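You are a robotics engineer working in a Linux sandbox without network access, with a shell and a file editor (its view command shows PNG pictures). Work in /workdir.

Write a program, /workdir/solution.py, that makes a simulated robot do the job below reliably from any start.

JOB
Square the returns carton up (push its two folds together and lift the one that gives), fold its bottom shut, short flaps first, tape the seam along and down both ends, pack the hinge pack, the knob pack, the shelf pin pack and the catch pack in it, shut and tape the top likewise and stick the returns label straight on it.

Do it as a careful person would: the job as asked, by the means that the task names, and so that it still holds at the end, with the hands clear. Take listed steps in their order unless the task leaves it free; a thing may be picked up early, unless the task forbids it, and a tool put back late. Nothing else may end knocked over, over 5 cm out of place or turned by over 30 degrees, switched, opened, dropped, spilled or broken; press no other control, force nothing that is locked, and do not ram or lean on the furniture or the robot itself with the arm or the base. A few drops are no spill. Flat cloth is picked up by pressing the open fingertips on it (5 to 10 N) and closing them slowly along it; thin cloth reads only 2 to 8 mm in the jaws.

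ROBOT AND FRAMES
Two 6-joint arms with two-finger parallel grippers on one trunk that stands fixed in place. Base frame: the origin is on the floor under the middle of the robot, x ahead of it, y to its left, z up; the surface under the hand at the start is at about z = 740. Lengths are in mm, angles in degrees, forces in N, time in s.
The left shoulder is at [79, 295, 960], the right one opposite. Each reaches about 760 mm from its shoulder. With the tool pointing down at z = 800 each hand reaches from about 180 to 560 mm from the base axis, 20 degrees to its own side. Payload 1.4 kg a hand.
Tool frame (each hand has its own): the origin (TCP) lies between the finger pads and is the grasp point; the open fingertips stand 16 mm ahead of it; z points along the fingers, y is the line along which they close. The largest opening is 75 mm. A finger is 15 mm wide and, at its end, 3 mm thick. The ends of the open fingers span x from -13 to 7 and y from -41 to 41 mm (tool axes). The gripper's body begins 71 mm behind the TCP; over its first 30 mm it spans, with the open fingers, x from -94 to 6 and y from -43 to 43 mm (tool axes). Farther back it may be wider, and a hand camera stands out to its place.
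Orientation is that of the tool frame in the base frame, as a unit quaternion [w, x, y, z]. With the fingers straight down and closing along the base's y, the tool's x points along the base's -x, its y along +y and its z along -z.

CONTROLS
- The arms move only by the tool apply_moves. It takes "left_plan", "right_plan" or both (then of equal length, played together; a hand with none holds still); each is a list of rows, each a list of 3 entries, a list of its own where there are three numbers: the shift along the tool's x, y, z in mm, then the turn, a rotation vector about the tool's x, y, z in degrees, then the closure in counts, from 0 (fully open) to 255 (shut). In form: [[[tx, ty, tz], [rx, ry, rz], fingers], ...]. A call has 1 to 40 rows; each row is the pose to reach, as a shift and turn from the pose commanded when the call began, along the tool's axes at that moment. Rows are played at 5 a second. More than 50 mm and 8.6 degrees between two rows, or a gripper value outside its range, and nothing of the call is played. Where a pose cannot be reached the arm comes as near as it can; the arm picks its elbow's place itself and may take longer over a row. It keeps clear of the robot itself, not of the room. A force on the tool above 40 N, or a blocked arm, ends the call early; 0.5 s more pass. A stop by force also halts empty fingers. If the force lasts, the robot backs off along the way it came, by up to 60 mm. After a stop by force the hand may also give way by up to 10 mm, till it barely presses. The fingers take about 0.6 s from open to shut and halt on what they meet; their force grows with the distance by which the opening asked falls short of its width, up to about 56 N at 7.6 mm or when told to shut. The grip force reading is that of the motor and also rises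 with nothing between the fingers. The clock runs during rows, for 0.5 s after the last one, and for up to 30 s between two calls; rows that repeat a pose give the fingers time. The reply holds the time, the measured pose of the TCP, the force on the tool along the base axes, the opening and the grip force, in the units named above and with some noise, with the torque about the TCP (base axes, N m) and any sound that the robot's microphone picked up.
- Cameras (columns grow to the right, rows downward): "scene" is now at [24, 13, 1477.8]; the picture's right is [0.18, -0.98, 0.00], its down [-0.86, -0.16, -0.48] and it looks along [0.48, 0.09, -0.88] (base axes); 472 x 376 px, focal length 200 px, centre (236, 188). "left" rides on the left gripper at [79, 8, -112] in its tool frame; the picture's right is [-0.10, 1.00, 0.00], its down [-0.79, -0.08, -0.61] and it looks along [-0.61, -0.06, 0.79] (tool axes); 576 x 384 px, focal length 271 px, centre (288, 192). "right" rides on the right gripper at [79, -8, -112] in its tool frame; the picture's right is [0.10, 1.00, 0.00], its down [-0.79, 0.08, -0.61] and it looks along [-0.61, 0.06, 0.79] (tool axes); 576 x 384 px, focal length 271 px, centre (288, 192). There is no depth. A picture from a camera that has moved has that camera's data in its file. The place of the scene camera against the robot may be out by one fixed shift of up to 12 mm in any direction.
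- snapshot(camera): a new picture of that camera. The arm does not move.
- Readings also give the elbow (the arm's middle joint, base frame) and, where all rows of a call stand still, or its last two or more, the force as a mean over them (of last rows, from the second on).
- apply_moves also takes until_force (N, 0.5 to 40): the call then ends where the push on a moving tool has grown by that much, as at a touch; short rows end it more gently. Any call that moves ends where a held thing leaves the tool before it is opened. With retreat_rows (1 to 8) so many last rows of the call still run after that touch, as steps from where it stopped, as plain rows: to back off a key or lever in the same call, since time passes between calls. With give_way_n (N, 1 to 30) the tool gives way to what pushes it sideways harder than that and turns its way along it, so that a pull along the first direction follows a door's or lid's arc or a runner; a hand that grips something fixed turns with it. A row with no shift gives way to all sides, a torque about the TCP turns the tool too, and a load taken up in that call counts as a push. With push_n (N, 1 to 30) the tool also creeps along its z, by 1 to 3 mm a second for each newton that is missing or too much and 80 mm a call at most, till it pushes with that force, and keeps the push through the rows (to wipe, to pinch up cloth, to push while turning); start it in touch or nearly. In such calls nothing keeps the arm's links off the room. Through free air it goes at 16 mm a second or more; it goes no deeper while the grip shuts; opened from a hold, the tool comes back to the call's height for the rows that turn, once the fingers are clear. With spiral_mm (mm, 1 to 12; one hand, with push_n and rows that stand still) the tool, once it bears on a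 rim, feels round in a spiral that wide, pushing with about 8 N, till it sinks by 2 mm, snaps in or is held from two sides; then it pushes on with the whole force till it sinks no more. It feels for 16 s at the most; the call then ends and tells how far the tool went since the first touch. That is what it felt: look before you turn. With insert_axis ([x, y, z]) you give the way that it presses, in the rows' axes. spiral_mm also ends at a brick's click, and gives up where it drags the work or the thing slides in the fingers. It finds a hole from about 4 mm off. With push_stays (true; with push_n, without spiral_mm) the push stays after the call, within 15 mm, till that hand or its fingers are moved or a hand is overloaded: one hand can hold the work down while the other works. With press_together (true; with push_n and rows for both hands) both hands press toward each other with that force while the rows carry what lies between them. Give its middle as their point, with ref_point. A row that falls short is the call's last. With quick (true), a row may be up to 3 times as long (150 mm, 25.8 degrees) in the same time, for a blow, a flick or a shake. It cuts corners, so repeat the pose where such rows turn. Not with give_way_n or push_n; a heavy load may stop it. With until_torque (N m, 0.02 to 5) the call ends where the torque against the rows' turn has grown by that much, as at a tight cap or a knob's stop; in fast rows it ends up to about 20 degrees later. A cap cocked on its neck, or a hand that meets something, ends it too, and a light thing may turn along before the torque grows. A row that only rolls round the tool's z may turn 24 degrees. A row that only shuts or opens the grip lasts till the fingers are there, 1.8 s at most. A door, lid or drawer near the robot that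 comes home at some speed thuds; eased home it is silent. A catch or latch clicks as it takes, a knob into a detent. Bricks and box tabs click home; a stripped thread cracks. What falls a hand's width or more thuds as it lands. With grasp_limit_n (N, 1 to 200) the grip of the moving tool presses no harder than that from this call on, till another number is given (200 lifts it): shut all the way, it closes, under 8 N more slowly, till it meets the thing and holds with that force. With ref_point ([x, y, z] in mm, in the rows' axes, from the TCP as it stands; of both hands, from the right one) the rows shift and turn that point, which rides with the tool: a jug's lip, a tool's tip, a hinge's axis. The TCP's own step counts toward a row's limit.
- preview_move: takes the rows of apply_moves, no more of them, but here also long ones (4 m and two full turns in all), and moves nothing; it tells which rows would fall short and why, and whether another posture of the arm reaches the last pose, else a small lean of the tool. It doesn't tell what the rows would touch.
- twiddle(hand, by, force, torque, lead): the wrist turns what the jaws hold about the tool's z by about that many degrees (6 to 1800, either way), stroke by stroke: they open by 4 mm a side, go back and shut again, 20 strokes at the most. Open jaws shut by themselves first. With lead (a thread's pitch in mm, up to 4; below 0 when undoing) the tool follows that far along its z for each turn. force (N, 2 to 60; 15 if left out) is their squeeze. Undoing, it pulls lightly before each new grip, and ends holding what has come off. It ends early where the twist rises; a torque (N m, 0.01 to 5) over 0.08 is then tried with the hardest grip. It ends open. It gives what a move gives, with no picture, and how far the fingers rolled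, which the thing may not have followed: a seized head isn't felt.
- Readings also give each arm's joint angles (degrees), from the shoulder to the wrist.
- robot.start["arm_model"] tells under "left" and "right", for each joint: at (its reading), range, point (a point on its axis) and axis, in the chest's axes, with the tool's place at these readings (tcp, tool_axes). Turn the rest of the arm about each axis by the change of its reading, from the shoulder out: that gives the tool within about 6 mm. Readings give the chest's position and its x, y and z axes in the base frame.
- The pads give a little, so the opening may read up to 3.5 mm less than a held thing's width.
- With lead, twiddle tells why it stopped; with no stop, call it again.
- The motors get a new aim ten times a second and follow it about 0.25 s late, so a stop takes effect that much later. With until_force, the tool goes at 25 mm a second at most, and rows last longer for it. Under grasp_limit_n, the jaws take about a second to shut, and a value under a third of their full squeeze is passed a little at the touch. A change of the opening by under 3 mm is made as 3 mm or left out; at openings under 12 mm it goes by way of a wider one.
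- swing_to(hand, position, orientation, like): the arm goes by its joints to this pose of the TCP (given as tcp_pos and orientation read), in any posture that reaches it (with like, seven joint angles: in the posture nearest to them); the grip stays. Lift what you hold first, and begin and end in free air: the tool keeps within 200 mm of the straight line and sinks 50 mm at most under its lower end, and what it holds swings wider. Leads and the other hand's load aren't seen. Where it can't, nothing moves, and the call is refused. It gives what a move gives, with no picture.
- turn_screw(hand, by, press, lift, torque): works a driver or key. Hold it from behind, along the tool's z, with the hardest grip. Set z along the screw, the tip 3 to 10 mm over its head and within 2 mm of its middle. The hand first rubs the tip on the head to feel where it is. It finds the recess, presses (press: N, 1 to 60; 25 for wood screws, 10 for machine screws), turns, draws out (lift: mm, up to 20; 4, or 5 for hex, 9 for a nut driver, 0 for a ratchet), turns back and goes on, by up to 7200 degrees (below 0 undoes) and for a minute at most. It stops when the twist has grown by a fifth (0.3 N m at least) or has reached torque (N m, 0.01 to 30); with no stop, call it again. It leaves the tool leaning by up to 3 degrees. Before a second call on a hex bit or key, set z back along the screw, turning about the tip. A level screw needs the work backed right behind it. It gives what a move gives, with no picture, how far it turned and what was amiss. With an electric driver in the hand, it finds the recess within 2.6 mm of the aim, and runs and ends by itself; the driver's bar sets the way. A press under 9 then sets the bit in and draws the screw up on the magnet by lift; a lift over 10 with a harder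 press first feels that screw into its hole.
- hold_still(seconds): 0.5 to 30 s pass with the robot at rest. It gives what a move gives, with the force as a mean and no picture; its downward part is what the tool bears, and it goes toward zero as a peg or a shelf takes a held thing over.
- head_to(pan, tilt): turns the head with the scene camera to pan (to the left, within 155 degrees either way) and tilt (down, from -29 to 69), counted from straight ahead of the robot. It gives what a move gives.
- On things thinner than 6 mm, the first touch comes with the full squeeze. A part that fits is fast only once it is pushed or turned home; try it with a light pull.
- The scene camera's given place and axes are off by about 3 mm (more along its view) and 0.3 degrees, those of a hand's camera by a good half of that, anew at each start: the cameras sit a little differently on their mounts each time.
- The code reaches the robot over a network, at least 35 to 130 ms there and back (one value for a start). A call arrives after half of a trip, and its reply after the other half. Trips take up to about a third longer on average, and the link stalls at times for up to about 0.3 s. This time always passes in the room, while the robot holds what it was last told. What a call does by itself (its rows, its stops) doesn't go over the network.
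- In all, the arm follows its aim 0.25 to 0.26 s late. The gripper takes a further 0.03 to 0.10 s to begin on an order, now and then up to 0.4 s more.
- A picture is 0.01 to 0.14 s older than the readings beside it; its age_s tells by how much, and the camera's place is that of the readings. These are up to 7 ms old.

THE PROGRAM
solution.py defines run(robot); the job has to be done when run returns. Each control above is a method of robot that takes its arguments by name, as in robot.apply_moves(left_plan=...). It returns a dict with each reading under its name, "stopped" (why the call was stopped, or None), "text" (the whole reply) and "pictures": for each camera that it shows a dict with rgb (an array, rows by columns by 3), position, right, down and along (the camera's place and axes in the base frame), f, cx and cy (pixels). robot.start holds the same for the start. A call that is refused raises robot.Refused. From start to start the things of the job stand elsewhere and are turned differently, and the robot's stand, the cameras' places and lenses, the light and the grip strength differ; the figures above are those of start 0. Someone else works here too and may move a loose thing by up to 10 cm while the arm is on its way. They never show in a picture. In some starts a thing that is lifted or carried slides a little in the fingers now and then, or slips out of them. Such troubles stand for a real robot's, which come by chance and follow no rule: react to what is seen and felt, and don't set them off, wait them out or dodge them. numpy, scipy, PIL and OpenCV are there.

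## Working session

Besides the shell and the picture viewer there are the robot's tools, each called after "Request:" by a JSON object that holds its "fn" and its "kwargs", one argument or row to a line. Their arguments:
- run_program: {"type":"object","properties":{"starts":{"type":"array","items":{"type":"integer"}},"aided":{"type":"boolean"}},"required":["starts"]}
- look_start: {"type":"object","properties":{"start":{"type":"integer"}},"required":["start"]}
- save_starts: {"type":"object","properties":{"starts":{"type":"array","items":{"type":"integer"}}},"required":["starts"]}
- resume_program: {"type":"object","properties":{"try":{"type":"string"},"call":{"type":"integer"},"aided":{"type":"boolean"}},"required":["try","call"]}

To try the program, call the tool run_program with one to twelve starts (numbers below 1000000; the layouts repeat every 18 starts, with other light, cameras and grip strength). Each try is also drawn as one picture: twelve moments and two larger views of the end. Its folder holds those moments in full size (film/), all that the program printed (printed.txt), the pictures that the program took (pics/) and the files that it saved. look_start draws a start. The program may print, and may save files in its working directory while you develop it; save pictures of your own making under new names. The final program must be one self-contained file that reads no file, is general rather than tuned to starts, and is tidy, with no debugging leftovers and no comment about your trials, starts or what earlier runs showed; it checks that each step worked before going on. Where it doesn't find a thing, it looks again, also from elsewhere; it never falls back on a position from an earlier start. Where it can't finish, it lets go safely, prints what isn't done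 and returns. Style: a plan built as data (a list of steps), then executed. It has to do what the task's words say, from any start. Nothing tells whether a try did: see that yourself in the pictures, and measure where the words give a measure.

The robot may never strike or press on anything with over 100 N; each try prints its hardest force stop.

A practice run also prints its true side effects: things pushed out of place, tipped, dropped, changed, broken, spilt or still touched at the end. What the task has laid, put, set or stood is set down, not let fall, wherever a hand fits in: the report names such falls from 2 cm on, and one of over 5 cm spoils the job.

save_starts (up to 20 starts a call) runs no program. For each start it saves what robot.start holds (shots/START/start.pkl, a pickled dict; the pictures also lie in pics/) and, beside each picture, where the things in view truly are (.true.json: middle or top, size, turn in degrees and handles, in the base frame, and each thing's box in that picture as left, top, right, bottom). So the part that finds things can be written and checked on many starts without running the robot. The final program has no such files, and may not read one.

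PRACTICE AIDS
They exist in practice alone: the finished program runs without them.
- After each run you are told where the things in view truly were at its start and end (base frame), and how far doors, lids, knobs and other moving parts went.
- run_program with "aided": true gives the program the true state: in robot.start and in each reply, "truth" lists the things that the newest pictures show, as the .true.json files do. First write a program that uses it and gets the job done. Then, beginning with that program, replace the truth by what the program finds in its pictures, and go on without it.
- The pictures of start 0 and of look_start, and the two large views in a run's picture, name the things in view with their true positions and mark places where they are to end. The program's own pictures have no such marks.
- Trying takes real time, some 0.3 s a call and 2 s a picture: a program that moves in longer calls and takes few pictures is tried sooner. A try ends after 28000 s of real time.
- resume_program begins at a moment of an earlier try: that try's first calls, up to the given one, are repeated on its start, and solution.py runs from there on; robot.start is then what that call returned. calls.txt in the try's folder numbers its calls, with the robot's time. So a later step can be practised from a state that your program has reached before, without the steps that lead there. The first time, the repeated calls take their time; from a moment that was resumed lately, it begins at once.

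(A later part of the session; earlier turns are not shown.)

View /workdir/v/b.png

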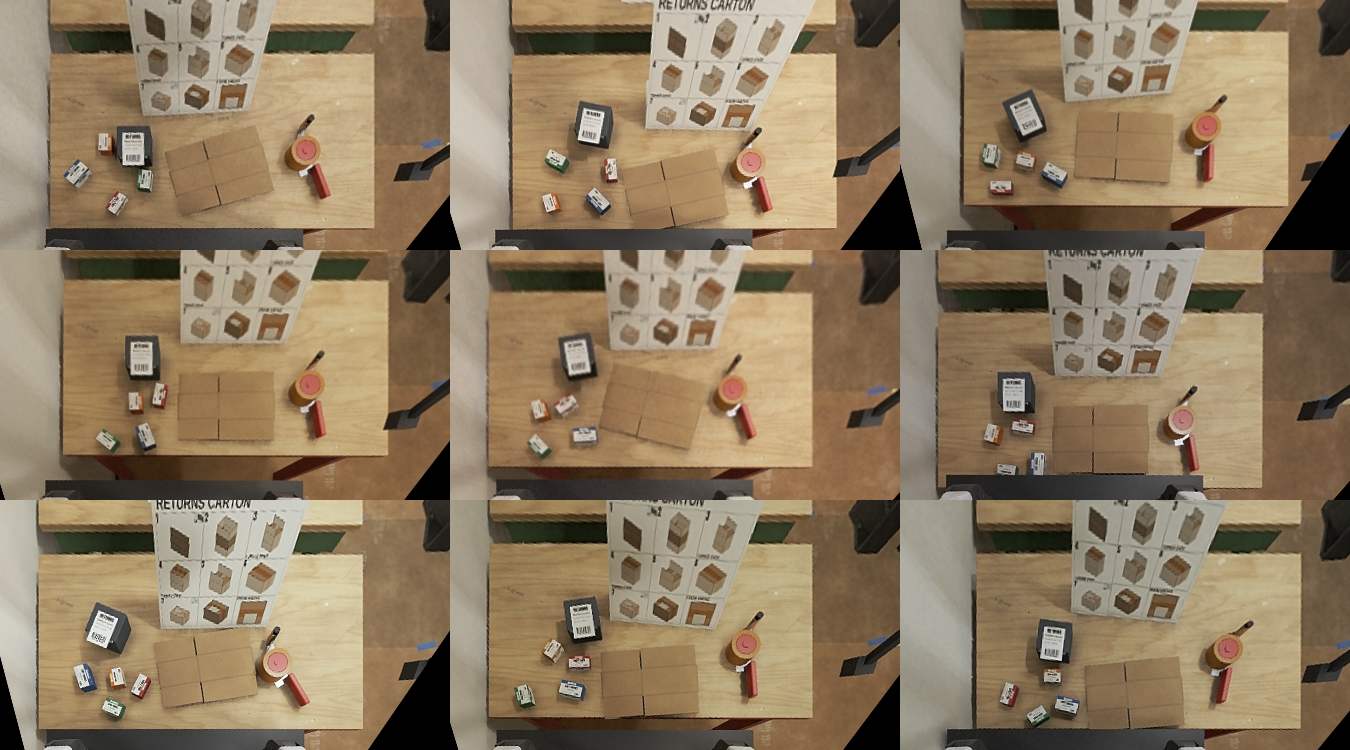

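```bash
cd /workdir; ls; wc -l src/* dev/*.py; cat src/a_geo.py src/b_arm.py
```

```text
dev
dr
lg
pics
runs
shots
solution.py
src
start0
sv
v
      0 src/__pycache__
    165 src/a_geo.py
    117 src/b_arm.py
    149 src/c_rig.py
     81 src/d_things.py
    166 src/e_plan.py
    158 src/f_see.py
     92 src/g_fit.py
    514 src/h_steps.py
     82 dev/ba.py
     58 dev/ba1.py
     40 dev/ba2.py
     48 dev/base0.py
     12 dev/calall.py
    304 dev/core.py
     68 dev/dbg.py
     50 dev/design.py
    139 dev/dg.py
     17 dev/dry.py
     17 dev/f.py
     37 dev/fitarm.py
     29 dev/fitfk.py
     33 dev/fitk.py
     15 dev/gunm.py
     61 dev/hyp.py
     26 dev/lay.py
     81 dev/lib1.py
     14 dev/m.py
     12 dev/orth18.py
     32 dev/outl.py
     29 dev/packs.py
     19 dev/park.py
     78 dev/shape.py
     23 dev/srch1.py
     20 dev/srch2.py
     33 dev/srch3.py
     16 dev/srch4.py
     15 dev/srch5.py
     29 dev/srch6.py
     73 dev/st.py
     60 dev/sv.py
     10 dev/tips.py
      6 dev/tmp1.py
      6 dev/two.py
     11 dev/why.py
      8 dev/z.py
   3053 total
import copy
import functools
import itertools
import math
import re

import cv2
import numpy as np
from scipy import ndimage, optimize, spatial
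from scipy.spatial.transform import Rotation

X, Y, Z = np.eye(3)
HANDS = ("left", "right")


class Failure(Exception):
    """A step cannot be completed."""


# ---------------------------------------------------------------- geometry

def vec(*a):
    return np.array(a, float)


def norm(v):
    return np.linalg.norm(v, axis=-1)


def unit(v):
    v = np.asarray(v, float)
    return v / norm(v)[..., None]


def sind(a):
    return np.sin(np.radians(a))


def cosd(a):
    return np.cos(np.radians(a))


def atan2d(y, x):
    return np.degrees(np.arctan2(y, x))


def wrap(a, period=360.0):
    return (a + period / 2) % period - period / 2


def heading(v):
    return atan2d(v[..., 1], v[..., 0])


def line(a, b, count):
    return np.linspace(np.array(a, float), np.array(b, float), count)


def grid(*ranges):
    """All combinations of the values, as one array for each range."""
    return np.array(list(itertools.product(*ranges)), float).T


def rot(axis, deg):
    x, y, z = unit(axis)
    k = np.array([[0, -z, y], [z, 0, -x], [-y, x, 0]])
    a = np.radians(np.asarray(deg, float))[..., None, None]
    return np.eye(3) + np.sin(a) * k + (1 - np.cos(a)) * (k @ k)


def spin(R, v):
    return (R @ np.asarray(v, float)[..., None])[..., 0]


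def rotvec(R):
    return np.degrees(Rotation.from_matrix(R).as_rotvec())


def from_rotvec(v):
    return Rotation.from_rotvec(np.radians(v)).as_matrix()


def axes(z, y):
    """The frame with this z axis whose y axis is nearest to y."""
    z = unit(z)
    x = unit(np.cross(y, z))
    return np.stack(np.broadcast_arrays(x, np.cross(z, x), z), axis=-1)


class Pose:
    """A rigid placement, or an array of them."""

    def __init__(self, p=(0, 0, 0), R=np.eye(3)):
        self.p, self.R = np.array(p, float), np.array(R, float)

    def __matmul__(self, other):
        if isinstance(other, Pose):
            return Pose(self @ other.p, self.R @ other.R)
        if self.R.ndim == 2:
            return np.asarray(other, float) @ self.R.T + self.p
        return spin(self.R, other) + self.p

    def __add__(self, shift):
        return Pose(self.p + shift, self.R)

    def __sub__(self, shift):
        return Pose(self.p - shift, self.R)

    def __getitem__(self, index):
        shape = np.broadcast_shapes(self.p.shape[:-1], self.R.shape[:-2])
        return Pose(np.broadcast_to(self.p, shape + (3,))[index], np.broadcast_to(self.R, shape + (3, 3))[index])

    @property
    def yaw(self):
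        return heading(self.R[..., 0])

    def inv(self):
        back = np.swapaxes(self.R, -1, -2)
        return Pose(-spin(back, self.p), back)

    def turned(self, axis, deg, about):
        R = rot(axis, deg)
        return Pose(about + spin(R, self.p - about), R @ self.R)

    def toward(self, other, part, point=(0, 0, 0)):
        """Part of the way to the other pose; the given point of the frame goes straight."""
        R = self.R @ from_rotvec(rotvec(self.R.T @ other.R) * part)
        return placed(point, (self @ point) * (1 - part) + (other @ point) * part, R)

    def distance(self, other):
        return norm(self.p - other.p), norm(rotvec(self.R.T @ other.R))


def placed(point, where, R):
    """The pose with orientation R that has its own point at where."""
    return Pose(np.asarray(where, float) - spin(R, point), R)


def level(x, y, z, yaw):
    return Pose(np.stack(np.broadcast_arrays(x, y, z), axis=-1), rot(Z, yaw))


def carried(pose, balls):
    """Balls (x, y, z, radius) that are given in the frame of the pose, or of each of many."""
    points = balls[:, :3] @ np.swapaxes(pose.R, -1, -2) + pose.p[..., None, :]
    return np.concatenate([points, np.broadcast_to(balls[:, 3:], points.shape[:-1] + (1,))], axis=-1)


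class Block:
    """An oriented box. With more than four sides it looks like the cylinder along z that fits in it."""

    def __init__(self, pose, size, sides=4):
        self.pose, self.half, self.sides = pose, np.array(size, float) / 2, sides

    def gaps(self, balls):
        d = np.abs(self.pose.inv() @ balls[..., :3]) - self.half
        return norm(np.maximum(d, 0)) + np.minimum(d.max(axis=-1), 0) - balls[..., 3]

    def balls(self, spacing=25.0):
        """Points that fill the box, in the frame that its pose is given in."""
        points = grid(*[np.linspace(-h, h, 1 + math.ceil(2 * h / spacing)) for h in self.half]).T
        return np.column_stack([self.pose @ points, np.zeros(len(points))])


DOWN = axes(-Z, Y)
from a_geo import *


# ---------------------------------------------------------------- the arms

TIP = vec(-1, 0, 16)
NOSE = vec(7, 0, 16)


def finger_outline():
    """Points on the edges of one finger, whose pad lies in the plane y = 0."""
    levels = [(16, -8, 7, 3), (0, -25, 8, 7), (-20, -45, 9, 14), (-35, -66, 10, 22), (-48, -95, 10, 30),
              (-66, -95, 10, 30)]
    points = []
    for a, b in zip(levels, levels[1:]):
        for z, back, front, thick in line(a, b, 3)[:2]:
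            for x in np.linspace(back, front, 2 + int((front - back) / 30)):
                points += [(x, 0, z, 0), (x, thick, z, 0)]
    return np.array(points)


FINGER = finger_outline()
GRIPPER = np.array([(x, y, -78, 8) for x in np.linspace(-86, -2, 5) for y in np.linspace(-37, 37, 4)]
                   + [(-44, 0, z, 30) for z in (-105, -125, -145, -166)] + [(-82, 0, -98, 14)]
                   + [(x, 0, -123, 5) for x in (0, 15, 30, 45, 60)], float)


class Arm:
    """Closed-form kinematics of one arm. Joint angles are in degrees; arrays of postures are allowed."""
    LOW = vec(-148, -88, 2, -88, 2, -118)
    HIGH = vec(173, 118, 175, 88, 178, 118)
    HUB, UPPER, FORE, CRANK, WRIST = 19.9, 264.1, 252.3, 13.82, 74.0
    TOOL = vec(43.95, 0, 166.3)
    # Degrees for each N m: how far the motors give, and how far the links bend beyond the motors' readings.
    GIVE, FLEX = vec(0.29, 0.16, 0.2, 2.9, 3.8, 4.8), vec(0.05, 0.04, 0.07, 0.5, 0.8, 0.8)

    def __init__(self, hand):
        self.side = 1 if hand == "right" else -1
        self.base = Pose((60, -300 * self.side, 959.6))

    def joints(self, q):
        """Shoulder, elbow, wrist pitch joint and wrist centre."""
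        out = rot(Z, self.side * q[..., 0])[..., 0]
        pitch = np.cumsum(q[..., 1:4], axis=-1) - (0, self.CRANK, 0)
        points = [out * self.HUB]
        for k, length in enumerate((self.UPPER, self.FORE, self.WRIST)):
            points.append(points[-1] + length * (out * sind(pitch[..., k, None]) + Z * cosd(pitch[..., k, None])))
        return [self.base @ point for point in points]

    def forward(self, q):
        s = self.side
        R = (self.base.R @ rot(Z, s * q[..., 0]) @ rot(Y, q[..., 1:4].sum(-1) - 180) @ rot(X, s * (90 - q[..., 4]))
             @ DOWN @ rot(Z, s * q[..., 5]))
        return Pose(self.joints(q)[3] + R @ self.TOOL, R)

    def inverse(self, pose):
        """Joint angles for the pose, and the degrees left to the nearest joint stop."""
        s, pose = self.side, self.base.inv() @ pose
        w = pose.p - pose.R @ self.TOOL
        swing = heading(w)
        R = rot(Z, -swing) @ pose.R
        yaw = np.degrees(np.arcsin(np.clip(R[..., 1, 2], -1, 1)))
        pitch = atan2d(R[..., 0, 2], R[..., 2, 2]) % 360
        r = norm(w[..., :2]) - self.HUB - self.WRIST * sind(pitch)
        z = w[..., 2] - self.WRIST * cosd(pitch)
        c = (r * r + z * z - self.UPPER ** 2 - self.FORE ** 2) / (2 * self.UPPER * self.FORE)
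        bend = np.degrees(np.arccos(np.clip(c, -1, 1)))
        upper = atan2d(r, z) - atan2d(self.FORE * sind(bend), self.UPPER + self.FORE * cosd(bend))
        elbow = bend + self.CRANK
        q = np.stack([s * swing, upper, elbow, pitch - upper - elbow, 90 - s * yaw,
                      s * atan2d(R[..., 1, 0], R[..., 1, 1])], axis=-1)
        return q, self.room(q) - 200 * np.maximum(0, c - 1)

    def room(self, q):
        return np.minimum(np.minimum(q - self.LOW, self.HIGH - q).min(axis=-1), q[..., 2] - self.CRANK - 15)

    def jacobian(self, q, point):
        """Shift of the point (rows 0 to 2) and turn (rows 3 to 5) for a radian of each joint."""
        s = self.side
        shoulder, elbow, wrist, centre = self.joints(q)
        swing = rot(Z, s * q[0])
        pitch = swing @ Y
        yaw = -s * swing @ rot(Y, q[1] + q[2] + q[3] - 180) @ X
        turns = np.array([s * Z, pitch, pitch, pitch, yaw, s * self.forward(q).R[:, 2]])
        pivots = np.array([self.base.p, shoulder, elbow, wrist, centre, centre])
        return np.vstack([np.cross(turns, point - pivots).T, turns.T])

    def torque(self, q, point, force):
        return self.jacobian(q, point)[:3].T @ force / 1000

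    def sag(self, q):
        """How far the links bend under their own weight."""
        _, elbow, wrist, centre = self.joints(q)
        weights = ((12, elbow, 2), (9, wrist, 3), (4, centre, 4), (9, self.forward(q) @ (-37, 0, -111), 6))
        return self.FLEX * sum(self.torque(q, at, -weight * Z) * (np.arange(6) < k) for weight, at, k in weights)

    def tool_outline(self, gap):
        finger = FINGER + (0, gap / 2, 0, 0)
        return np.vstack([finger, finger * (1, -1, 1, 1), GRIPPER, [(82, -8 * self.side, -120, 17)]])

    def parts(self, q, gap, held):
        """The arm, its fingers and what they hold, as sets of balls whose hulls cover them."""
        finger = FINGER + (0, gap / 2, 0, 0)
        rack = np.array([(x, y, -56, 2) for x in (-90, 12) for y in (-gap / 2 - 33, gap / 2 + 33)])
        parts = [finger, finger * (1, -1, 1, 1), rack, *np.split(self.tool_outline(gap)[2 * len(finger):], (20, 25)), held]
        return [carried(self.forward(q), part) for part in parts] + np.split(self.outline(q, held[:0]), (4, 11))

    def outline(self, q, tool):
        """Balls that cover the arm's links, after those that ride with the tool."""
        shoulder, elbow, wrist, centre = self.joints(q)
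        back = np.cross(rot(Z, self.side * q[..., 0])[..., 1], centre - wrist) / -self.WRIST
        points = np.concatenate([line(shoulder, elbow, 6)[2:], line(elbow, wrist, 8)[1:],
                                 line(wrist + 30 * back, centre + 65 * back, 3), [centre + 35 * back]])
        points = np.moveaxis(points, 0, -2)
        radii = np.broadcast_to(np.r_[[45] * 4, np.linspace(72, 45, 7), [34] * 3, 30], points.shape[:-1])
        links = np.concatenate([points, radii[..., None]], axis=-1)
        return np.concatenate([carried(self.forward(q), tool), links], axis=-2)wc: src/__pycache__: Is a directory
```

```bash
cd /workdir; cat src/c_rig.py src/d_things.py
```

```text
from b_arm import *


# ---------------------------------------------------------------- moving the hands

class Way:
    """A waypoint: tool pose, finger gap, and a force to exert at a point of the tool."""

    def __init__(self, pose=None, gap=None, push=(0, 0, 0), at=(0, 0, 0)):
        self.pose, self.gap = pose, gap
        self.push, self.at = np.array(push, float), np.array(at, float)


class Hand:
    """One arm's readings and command, and what it holds. arm is the true one, nominal is what the readings assume."""

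    def __init__(self, name, reading):
        self.name = name
        self.arm, self.nominal = Arm(name), Arm(name)
        self.arm.base = self.nominal.base.turned(Y, -0.9, vec(0, 0, 960)) - 1.2 * Z
        self.offset = np.zeros(6)
        self.held = np.zeros((0, 4))
        self.weight, self.weight_at = 0.0, np.zeros(3)
        self.update(reading)
        self.sent = self.nominal.forward(self.q)
        self.aim = Way(self.sent, self.gap)
        self.aim.pose = self.pose()

    def update(self, reading):
        self.q = np.delete(np.array(reading[self.name + "_joint angles"], float), 2)
        self.gap = reading[self.name + "_finger_gap"]
        self.squeeze = reading[self.name + "_finger_force"]
        self.force = np.array(reading[self.name + "_contact_force"], float)

    def load(self, q, way):
        """The joint torques that it takes to carry the held thing and to push as the waypoint says."""
        return (self.arm.torque(q, way.pose @ way.at, way.push)
                + self.arm.torque(q, way.pose @ self.weight_at, Z * self.weight))

    def posture(self):
        """The links' true angles."""
        q = self.q + self.offset
        return q + self.arm.sag(q) - Arm.FLEX * self.load(q, self.aim)

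    def pose(self):
        return self.arm.forward(self.posture())

    def tool(self, gap=None, touching=False):
        """Balls round the tool and its load. For work by touch, the fingertips may come closer."""
        balls = self.arm.tool_outline(self.gap if gap is None else gap)
        if touching:
            balls[:, 3] -= np.maximum(0, 16 - 0.3 * (TIP[2] - balls[:, 2]))
        return np.vstack([balls, self.held])

    def outline(self, pose=None, gap=None):
        q = self.posture() if pose is None else self.arm.inverse(pose)[0]
        return self.arm.outline(q, self.tool(gap))

    def command(self, way):
        """The pose that the motors have to aim at for the waypoint, with the push and the load's sag."""
        q = self.arm.inverse(way.pose)[0]
        aim = q - self.offset - self.arm.sag(q) + (Arm.GIVE + Arm.FLEX) * self.load(q, way)
        return self.nominal.forward(np.clip(aim, Arm.LOW + 0.5, Arm.HIGH - 0.5))


class Rig:
    """Moves the hands through true poses, allowing for joint offsets and soft joints."""

    def __init__(self, robot):
        self.robot = robot
        self.reading = robot.start
        self.left, self.right = self.hands = [Hand(name, robot.start) for name in HANDS]
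        self.lenses = {camera: np.zeros(6) for camera in HANDS + ("scene",)}

    def take(self, reading):
        self.reading = reading
        for hand in self.hands:
            hand.update(reading)
        return reading

    def other(self, hand):
        return self.right if hand is self.left else self.left

    def go(self, hand, *ways, **options):
        return self.move({hand: ways}, **options)

    def move(self, paths, step=30.0, turn=7.0, rest=0, **options):
        """Plays one list of waypoints for each hand given, all equally long. False if it was stopped."""
        last = {hand: hand.aim for hand in paths}
        rows = {hand: [] for hand in paths}
        for stage in zip(*paths.values()):
            goal, count = {}, 1
            for hand, way in zip(paths, stage):
                a, way = last[hand], way if isinstance(way, Way) else Way(way)
                at = way.at if way.at.any() or not a.push.any() else a.at
                goal[hand] = b = Way(a.pose if way.pose is None else way.pose,
                                     a.gap if way.gap is None else way.gap, way.push, at)
                shift, angle = a.pose.distance(b.pose)
                shift = max(shift, norm(a.pose @ at - b.pose @ at)) + 2.5 * norm(b.push - a.push)
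                count = max(count, math.ceil(shift / step - 1e-6), math.ceil(angle / turn - 1e-6))
            for hand in paths:
                a, b = last[hand], goal[hand]
                rows[hand] += [Way(a.pose.toward(b.pose, part, b.at), b.gap, a.push + (b.push - a.push) * part, b.at)
                               for part in np.arange(1, count + 1) / count]
            last = goal
        return self.play({hand: ways + ways[-1:] * rest for hand, ways in rows.items()}, options)

    def play(self, rows, options):
        queue, before = [], {hand: hand.sent for hand in rows}
        for ways in zip(*rows.values()):
            poses = {hand: hand.command(way) for hand, way in zip(rows, ways)}
            sizes = [before[hand].distance(poses[hand]) for hand in rows]
            count = max(1, max(math.ceil(max(shift / 48, angle / 8.3)) for shift, angle in sizes))
            queue += [{hand: (before[hand].toward(poses[hand], k / count), way) for hand, way in zip(rows, ways)}
                      for k in range(1, count + 1)]
            before = poses
        while queue:
            count = 1
            while count < min(40, len(queue)) and all(
                    hand.sent.distance(queue[count][hand][0])[1] < 160 for hand in rows):
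                count += 1
            part, queue = queue[:count], queue[count:]
            plans = {}
            for hand in rows:
                steps = [(hand.sent.inv() @ row[hand][0], row[hand][1].gap) for row in part]
                plans[hand.name + "_plan"] = [[pose.p.tolist(), rotvec(pose.R).tolist(), 255 * max(0, 1 - gap / 75)]
                                              for pose, gap in steps]
            self.take(self.robot.apply_moves(**plans, **options))
            if self.reading["stopped"] or "out of reach" in self.reading["text"]:
                self.halted(part)
                return False
            for hand in rows:
                hand.sent, hand.aim = part[-1][hand]
        return True

    def halted(self, rows):
        """After a stop the command is the measured pose, or lies on the path as far as the tool got."""
        text = self.reading["stopped"] or self.reading["text"]
        found = re.search(r"row (\d+)", text)
        rows = rows[:int(found.group(1))] if found else rows
        for hand in rows[0]:
            now = hand.nominal.forward(hand.q)
            path = [(hand.sent, hand.aim)] + [row[hand] for row in rows]
            tries = [(a[0].toward(b[0], part), a[1], b[1], part)
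                     for a, b in list(zip(path, path[1:]))[-6:] for part in np.linspace(0, 1, 11)]
            sent, a, b, part = min(tries, key=lambda t: np.dot(t[0].distance(now), (1, 2)))
            hand.sent, hand.aim = sent, Way(a.pose.toward(b.pose, part), b.gap, b.push, b.at)
            if "now the measured" in text:
                hand.sent, hand.aim = now, Way(hand.pose(), b.gap)
from c_rig import *


# ---------------------------------------------------------------- the things of the job

TABLE = 740.0
FIXTURES = [Block(Pose((600, 0, TABLE - 50)), (1000, 2400, 100)),
            Block(Pose((30, 0, 885)), (250, 810, 30)),
            Block(Pose((15, 5, 1200)), (100, 100, 640))]


class Thing:
    """A rigid thing: its pose, and boxes (middle, size) in its own frame."""

    def __init__(self, pose, boxes):
        self.pose, self.boxes = pose, boxes

    def blocks(self, pose=None):
        return [Block((pose or self.pose) @ Pose(middle), size) for middle, size in self.boxes]

    def balls(self, pose):
        return np.vstack([block.balls() for block in self.blocks(pose)])


class Pack(Thing):
    def __init__(self, pose, size):
        super().__init__(pose, [((0, 0, 0), size)])
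        self.size = vec(*size)


class Gun(Thing):
    """x runs from the handle to the roller, and z is up while the gun lies on its side plate."""
    ROLLER, ROLLER_RADIUS = vec(141, -50.5, 0), 12.0
    HEIGHT, WEIGHT, BALANCE = 29.0, 5.0, vec(10, -5, 0)

    def __init__(self, pose):
        super().__init__(pose, [((-90, -18.5, 0), (129, 22, 34)), ((36, 9, 0), (109, 72, 58)),
                                ((36, 9, 0), (72, 109, 58)), ((108, -22, 0), (36, 50, 58)),
                                ((141, -45, 0), (24, 35, 58))])


class Carton:
    """x runs along the seam, z toward the upper end; the origin is midway between the walls.

    lean is the angle by which it is out of square, with the wall at +y shifted toward +x."""
    LENGTH, WIDTH, HEIGHT, FLAP = 228.0, 168.0, 106.0, 81.0
    SHORT, LONG = 0, 1
    SPAN = (150, 216)

    def __init__(self, pose, lean=0.0):
        self.pose, self.lean = pose, lean
        self.flat = False
        self.angles = {key: 0.0 for key in itertools.product((1, -1), (self.SHORT, self.LONG), (1, -1))}

    def at(self, pose):
        twin = copy.deepcopy(self)
        twin.pose = pose
        return twin

    def wall(self, kind, side):
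        """A wall's frame: the origin is in its middle, x is the carton's z, z its outward normal."""
        slanted = rot(Z, -self.lean)
        out = side * (slanted @ X, Y)[kind]
        middle = side * (110 * X, slanted @ Y * 80)[kind] + 2 * out
        return self.pose @ Pose(middle, np.column_stack([Z, np.cross(out, Z), out]))

    def flap(self, end, kind, side, angle=None):
        """A flap's frame: the origin is mid-hinge, x runs out along it, z is its outward normal."""
        angle = self.angles[end, kind, side] if angle is None else angle
        return self.wall(kind, side) @ Pose(X * end * (49, 53)[kind], rot(Z, 90 - 90 * end) @ rot(Y, angle))

    def fold(self, kind, angle, end=1):
        self.angles.update({(end, kind, side): angle for side in (1, -1)})

    def blocks(self, *without):
        if self.flat:
            return [Block(self.pose, (382, 268, 12))]
        walls = [Block(self.wall(kind, side), ((98, 164, 4), (106, 224, 4))[kind])
                 for kind in (self.SHORT, self.LONG) for side in (1, -1)]
        return walls + [Block(self.flap(*key) @ Pose(X * self.FLAP / 2), (self.FLAP, self.SPAN[key[1]], 4))
                        for key in self.angles if key not in without]
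```

```bash
cd /workdir; cat src/e_plan.py src/f_see.py
```

```text
from d_things import *


# ---------------------------------------------------------------- planning

FAR = 40.0


def clearance(balls, blocks, others=None):
    """The least gap, up to FAR, between each set of balls and the blocks or other balls."""
    flat = balls.reshape(-1, 4)
    gaps = np.full(len(flat), FAR)
    low, high = flat[:, :3] - flat[:, 3:] - FAR, flat[:, :3] + flat[:, 3:] + FAR

    def near(a, b):
        return np.flatnonzero(((high > a) & (low < b)).all(axis=1))

    for block in blocks:
        reach = np.abs(block.pose.R) @ block.half
        some = near(block.pose.p - reach, block.pose.p + reach)
        gaps[some] = np.minimum(gaps[some], block.gaps(flat[some]))
    sizes = np.digitize(others[:, 3], (3, 12, 20)) if others is not None else ()
    for part in [others[sizes == size] for size in set(sizes)]:
        some = near((part[:, :3] - part[:, 3:]).min(axis=0), (part[:, :3] + part[:, 3:]).max(axis=0))
        distance, nearest = spatial.cKDTree(part[:, :3]).query(flat[some, :3], distance_upper_bound=FAR + 90)
        gaps[some] = np.minimum(gaps[some], distance - part[nearest % len(part), 3] - flat[some, 3])
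    return gaps.reshape(balls.shape[:-1]).min(axis=-1)


def strain(room, gap):
    """The cost of a posture that is short of joint room or of clearance."""
    return np.maximum(0, 18 - room) ** 2 / 8 + np.maximum(0, 16 - gap) ** 2 / 4 + 1e3 * ((room < 3) | (gap < 2))


class Stage:
    """Tool poses that would all do at one moment, with a cost for each and what is in the way then.

    The hand must also have room when it is moved by each of the shifts."""

    def __init__(self, poses, cost, blocks, gap=0.0, others=None, shifts=()):
        self.poses, self.cost, self.blocks, self.gap, self.others = poses[:], cost, blocks, gap, others
        self.shifts = [np.zeros(3), *shifts]


def choose(hand, stages, keep=250, smooth=1.0):
    """The best pose of each stage, such that the arm moves little between them, and the worst cost."""
    layers = []
    for stage in stages:
        q, room = map(np.array, zip(*[hand.arm.inverse(stage.poses + shift) for shift in stage.shifts]))
        cost = stage.cost + strain(room.min(axis=0), FAR)
        best = np.argsort(cost)[:keep * 3]
        balls = hand.arm.outline(q[:, best], hand.tool(stage.gap, touching=True))
        cost = cost[best] + strain(90, clearance(balls, stage.blocks, stage.others).min(axis=0))
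        order = np.argsort(cost)[:keep]
        layers.append((best[order], q[0, best[order]], cost[order]))
    total, back = layers[0][2], []
    for (_, before, _), (_, q, cost) in zip(layers, layers[1:]):
        sums = total + smooth * ((q[:, None] - before) ** 2).sum(-1) / 100
        back.append(sums.argmin(axis=1))
        total = cost + sums.min(axis=1)
    picks = [total.argmin()]
    for links in reversed(back):
        picks.insert(0, links[picks[0]])
    return ([stage.poses[layer[0][k]] for stage, layer, k in zip(stages, layers, picks)],
            max(layer[2][k] for layer, k in zip(layers, picks)))


def choose_all(hand, stages, keep=300):
    """The one index that suits all the stages best, as for a grip that is kept, and its cost."""
    postures = [[hand.arm.inverse(stage.poses + shift) for shift in stage.shifts] for stage in stages]
    rooms = [np.min([room for _, room in shifted], axis=0) for shifted in postures]
    cost = sum(stage.cost for stage in stages) + strain(np.min(rooms, axis=0), FAR)
    best = np.argsort(cost)[:keep]
    gaps = [clearance(hand.arm.outline(q[best], hand.tool(stage.gap, touching=True)), stage.blocks, stage.others)
            for stage, shifted in zip(stages, postures) for q, _ in shifted]
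    cost = cost[best] + strain(90, np.min(gaps, axis=0))
    return best[cost.argmin()], cost.min()


def route(hand, goal, tool, blocks, others):
    """Postures that lead from the hand's aim to the goal posture, clear of everything; None if none is found."""
    arm = hand.arm
    start = arm.inverse(hand.aim.pose)[0]
    ends = arm.outline(np.array([start, goal]), tool)
    slack = clearance(ends, blocks, others)
    if slack[1] < 1 or arm.room(goal) < 1:
        return None

    def length(a, b):
        return np.abs((a - b) * (1.5, 1.5, 1.2, 1, 1, 0.8)).max(axis=-1) + 0.1 * norm(a - b)

    def free(q, wanted):
        balls = arm.outline(q, tool)
        moved = norm(balls[:, None, :, :3] - ends[..., :3])[..., :len(tool)].mean(axis=-1)
        need = np.minimum(wanted, (slack - 1 + 0.15 * moved).min(axis=1))
        return clearance(balls, blocks, others) >= need

    def joined(a, b, wanted):
        return free(line(a, b, 3 + int(length(a, b) / 4))[1:-1], wanted).all()

    rng = np.random.default_rng(0)
    for wanted, count in ((25, 150), (25, 500), (12, 500), (4, 500)):
        if joined(start, goal, wanted):
            return [goal]
        vias = start + (goal - start) * rng.uniform(0, 1, (count, 1))
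        vias += (rng.normal(size=(count, 6)) * (20, 20, 25, 30, 25, 25) - (0, 18, 5, 0, 0, 0)) * rng.uniform(
            0.2, 1.3, (count, 1))
        vias = vias[arm.room(vias) > 8]
        vias = vias[free(vias, wanted + 10)]
        outward, inward = [], []
        for via in vias[np.argsort(length(start, vias) + length(vias, goal))][:count // 6]:
            first, second = joined(start, via, wanted), joined(via, goal, wanted)
            if first and second:
                return [via, goal]
            outward += [via] * bool(first)
            inward += [via] * bool(second)
        pairs = sorted(itertools.product(outward, inward),
                       key=lambda p: length(start, p[0]) + length(*p) + length(p[1], goal))
        for a, b in pairs[:40]:
            if joined(a, b, wanted):
                return [a, b, goal]
    return None


class Bench(Rig):
    """The robot with what it knows of the things before it."""

    def __init__(self, robot):
        super().__init__(robot)
        self.things = {}

    def blocks(self, *without):
        return FIXTURES + [block for name, thing in self.things.items() if name not in without
                           for block in thing.blocks()]

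    def plan(self, hand, stages, what, **options):
        poses, cost = choose(hand, stages, **options)
        if cost >= 1e3:
            raise Failure(f"the {hand.name} hand has no room to {what}")
        return poses

    def plan_grip(self, stages, what, hands=None):
        """The hand and its poses that suit all the stages best."""
        (index, cost), hand = min(((choose_all(hand, stages), hand) for hand in hands or self.hands),
                                  key=lambda option: option[0][1])
        if cost >= 1e3:
            raise Failure(f"no hand has room to {what}")
        return hand, [stage.poses[index] for stage in stages]

    def travel(self, hand, pose, gap=None, rest=2, without=()):
        """Takes the hand to the pose through free air."""
        gap = hand.aim.gap if gap is None else gap
        tool = hand.tool(gap if gap or not len(hand.held) else hand.gap)
        postures = route(hand, hand.arm.inverse(pose)[0], tool, self.blocks(*without), self.other(hand).outline())
        if postures is None:
            raise Failure(f"no free way for the {hand.name} hand")
        ways, before = [], hand.arm.inverse(hand.aim.pose)[0]
        for q in postures:
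            poses = hand.arm.forward(line(before, q, 60))
            steps = [poses[k].distance(poses[k + 1]) for k in range(59)]
            count = math.ceil(max(np.max(steps, axis=0) * 59 / (40, 8)) + 0.01)
            ways += [Way(hand.arm.forward(posture), gap) for posture in line(before, q, count + 1)[1:]]
            ways += ways[-1:] * (rest if q is postures[-1] else 1)
            before = q
        if not self.play({hand: ways}, {}):
            raise Failure(f"the {hand.name} hand was stopped on its way")
from e_plan import *


# ---------------------------------------------------------------- pictures

DIRECTIONS = 12


def nudged(pose, change):
    """The pose after a shift and a turn along its own axes."""
    return pose @ Pose(change[:3], from_rotvec(change[3:]))


class Picture:
    """A picture, where its camera truly was, and which of its pixels the robot hides."""

    def __init__(self, shot, camera, rig):
        self.rgb, self.camera, self.f = shot["rgb"], camera, shot["f"]
        self.centre = vec(shot["cx"], shot["cy"]) - 0.5
        told = np.column_stack([shot["right"], shot["down"], shot["along"]])
        self.told = Pose(shot["position"], Rotation.from_matrix(told).as_matrix())
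        self.hand = dict(zip(HANDS, rig.hands)).get(camera)
        if self.hand:
            self.q = self.hand.posture() - self.hand.offset
            self.mount = self.hand.nominal.forward(self.hand.q).inv() @ self.told
        self.pose = nudged(self.hand.pose() @ self.mount if self.hand else self.told, rig.lenses[camera])
        self.clear = np.ones(self.rgb.shape[:2], np.uint8)
        for hand in rig.hands:
            for balls in hand.arm.parts(hand.posture(), hand.gap, hand.held):
                self.hide(balls, 3 if hand is self.hand else 10)

    def project(self, points):
        seen = (points - self.pose.p) @ self.pose.R
        return self.centre + self.f * seen[..., :2] / np.maximum(seen[..., 2:], 1e-3)

    def hide(self, balls, margin):
        ring = self.pose.R @ rot(Z, np.arange(0, 360, 45)) @ X
        points = (balls[:, None, :3] + ring * (1.1 * balls[:, None, 3:] + margin)).reshape(-1, 3)
        points = points[(points - self.pose.p) @ self.pose.R[:, 2] > 12]
        if len(points):
            cv2.fillConvexPoly(self.clear, cv2.convexHull(self.project(points).astype(np.int32)), 0)

    def read(self, image, pixels, smooth=cv2.INTER_LINEAR):
        """The image's values at the pixels, and zero beyond its edges."""
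        flat = np.clip(pixels, -9, 9999).astype(np.float32).reshape(-1, 2)
        rows = np.resize(flat, (len(flat) // 1000 + 1, 1000, 2))
        values = cv2.remap(image, rows, None, smooth).reshape(rows.size // 2, -1)[:len(flat)]
        return values.reshape(pixels.shape[:-1] + image.shape[2:])

    def shows(self, pixels):
        return self.read(self.clear, pixels, cv2.INTER_NEAREST) > 0

    def edges(self):
        """Thin lines along the picture's edges: one image for each direction, one below the other."""
        colours = np.log(np.float32(self.rgb) + 12) @ np.float32([[0.33, 1.2, 0], [0.33, -1.2, 1], [0.33, 0, -1]])
        across, along = np.mgrid[-5:6, -5:6][::-1]
        lines = []
        for angle in np.arange(DIRECTIONS) * 180 / DIRECTIONS:
            u, v = across * cosd(angle) + along * sind(angle), along * cosd(angle) - across * sind(angle)
            bell = np.exp(-u * u / 1.3 - v * v / 8)
            step = norm(cv2.filter2D(colours, -1, u * bell / (u * u * bell).sum()))
            step = np.sqrt(step / (step + 0.1))
            ridge = np.exp(-u * u / 8 - v * v / 1.3)
            lines.append(np.clip((step - cv2.filter2D(step, -1, ridge / ridge.sum())) * 1800, 0, 255).astype(np.uint8))
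        return np.vstack(lines)

    def wide_edges(self):
        return cv2.GaussianBlur(cv2.dilate(self.edges, np.ones((3, 3))), (0, 0), 1.5) if self.hand else self.edges

    def edge_strength(self, pixels, across, image):
        """How clearly an edge passes through each pixel, square to the direction across."""
        layer = np.round(heading(across) * DIRECTIONS / 180) % DIRECTIONS
        return self.read(image, pixels + layer[..., None] * (0, len(self.rgb))) / 255


# ---------------------------------------------------------------- finding the arms' and cameras' errors

CELL, PATCH = 1.5, 44
MAP = np.stack(np.meshgrid(np.arange(130, 790, CELL), np.arange(-800, 560, CELL), TABLE, indexing="ij"), -1)[:, :, 0]


def blurred(image, sigma, mask):
    return cv2.GaussianBlur(image * mask, (0, 0), sigma) / (cv2.GaussianBlur(mask, (0, 0), sigma) + 1e-4)


def grain(picture):
    """A map of the table's faint grain as the picture shows it; zero where it shows something else."""
    pixels = picture.project(MAP)
    shade = picture.read(np.log(picture.rgb.mean(axis=2, dtype=np.float32) + 10), pixels, cv2.INTER_CUBIC)
    steep = norm(MAP - picture.pose.p) < 2.6 * (picture.pose.p[2] - TABLE)
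    mask = cv2.erode(np.float32(picture.shows(pixels) & steep), np.ones((5, 5)))
    for _ in range(2):
        detail = (blurred(shade, 0.8, mask) - blurred(shade, 4, mask)) * mask
        mask = mask * cv2.erode(np.float32(np.abs(detail) < 0.07), np.ones((7, 7)))
    return detail * mask / np.sqrt(blurred(detail ** 2, 8, mask) + 2e-5)


def matches(first, second, reach):
    """Patches of one map that are found in the other: both places, and how sharply each direction is fixed."""
    both = cv2.blur(np.float32(first != 0), (PATCH, PATCH)) * cv2.blur(np.float32(second != 0), (PATCH, PATCH))
    edge = PATCH // 2 + reach
    for row, column in np.argwhere(both[edge:-edge:24, edge:-edge:24] > 0.4) * 24 + edge:
        patch = first[row - PATCH // 2:row + PATCH // 2, column - PATCH // 2:column + PATCH // 2]
        fit = cv2.matchTemplate(second[row - edge:row + edge, column - edge:column + edge], patch, cv2.TM_CCORR)
        fit /= PATCH ** 2
        a, b = np.unravel_index(fit.argmax(), fit.shape)
        if fit[a, b] < 0.25 or not (0 < a < 2 * reach and 0 < b < 2 * reach):
            continue
        top = fit[a - 1:a + 2, b - 1:b + 2]
        skew = (top[0, 2] + top[2, 0] - top[0, 0] - top[2, 2]) / 4
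        bend = np.array([[top[:, 1] @ (-1, 2, -1), skew], [skew, top[1] @ (-1, 2, -1)]])
        if np.linalg.eigvalsh(bend)[0] > 1e-3:
            shift = np.linalg.solve(bend, vec(top[2, 1] - top[0, 1], top[1, 2] - top[1, 0]) / 2) + (a, b) - reach
            yield MAP[row, column], MAP[row, column] + CELL * vec(*shift, 0), np.linalg.cholesky(bend)


def calibrate(rig, pictures):
    """Finds the errors of the trunk, arms and cameras with which the pictures agree on the table's grain."""
    bases = [hand.arm.base for hand in rig.hands]
    lens, base, joints = [1.5] * 3 + [0.17] * 3, [4, 2, 1] + [0.2] * 3, [1, 1, 1, 1.5, 1.5, 2]
    spread = np.array([[0, 0, 1, 0.1, 0.2, 0.8], [7] * 3 + [0.35] * 3] + [lens, base, joints] * 2
                      + [[0.05, 0.08, 0.06, 0.12, 0.12, 0.15]] * len(pictures))

    def poses(x):
        """Sets the errors in the rig, and returns where the cameras were by them."""
        trunk, rig.lenses["scene"], *errors = x.reshape(-1, 6) * spread
        for k, hand in enumerate(rig.hands):
            rig.lenses[hand.name], shift, hand.offset = errors[3 * k:3 * k + 3]
            hand.arm.base = nudged(Pose(960 * Z), trunk) @ nudged(bases[k] - 960 * Z, shift)
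        return [nudged(p.hand.arm.forward(p.q + p.hand.offset + play) @ p.mount if p.hand else p.told,
                       rig.lenses[p.camera]) for p, play in zip(pictures, errors[6:])]

    def misfit(x):
        found = poses(x)
        seen = Pose([pose.p for pose in found], [pose.R for pose in found])[pairs]
        ways = spin(seen.R, rays)
        spots = seen.p[..., :2] + ways[..., :2] / ways[..., 2:] * (TABLE - seen.p[..., 2:])
        return ((spots[:, :1] - spots[:, 1:]) @ sharpness).ravel() * 5

    x = np.zeros(spread.size)
    for reach, scales in ((28, (30, 15, 8, 4, 3)), (12, (6, 3, 2)), (5, (2, 1.5, 1))):
        maps = [grain(picture) for picture in pictures]
        pairs, rays, sharpness = map(np.array, zip(*[
            ((i, j), (pictures[i].pose.inv() @ a, pictures[j].pose.inv() @ b), sharp)
            for i, j in itertools.combinations(range(len(maps)), 2) for a, b, sharp in matches(maps[i], maps[j], reach)]))
        start, before = x, misfit(x)
        slope = np.column_stack([misfit(x + 0.01 * step) - before for step in np.eye(len(x))]) / 0.01
        for scale in np.repeat(scales, 4):
            off = norm((before + slope @ (x - start)).reshape(-1, 2))
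            weighted = slope.T * np.repeat(0.3 / (1 + (off / scale) ** 2) ** 2, 2)
            x = np.linalg.solve(weighted @ slope + np.eye(len(x)), weighted @ (slope @ start - before))
        for picture, pose in zip(pictures, poses(x)):
            picture.pose = pose
    for hand in rig.hands:
        hand.aim.pose = hand.pose()
    return x.reshape(-1,6), off, pairs
```

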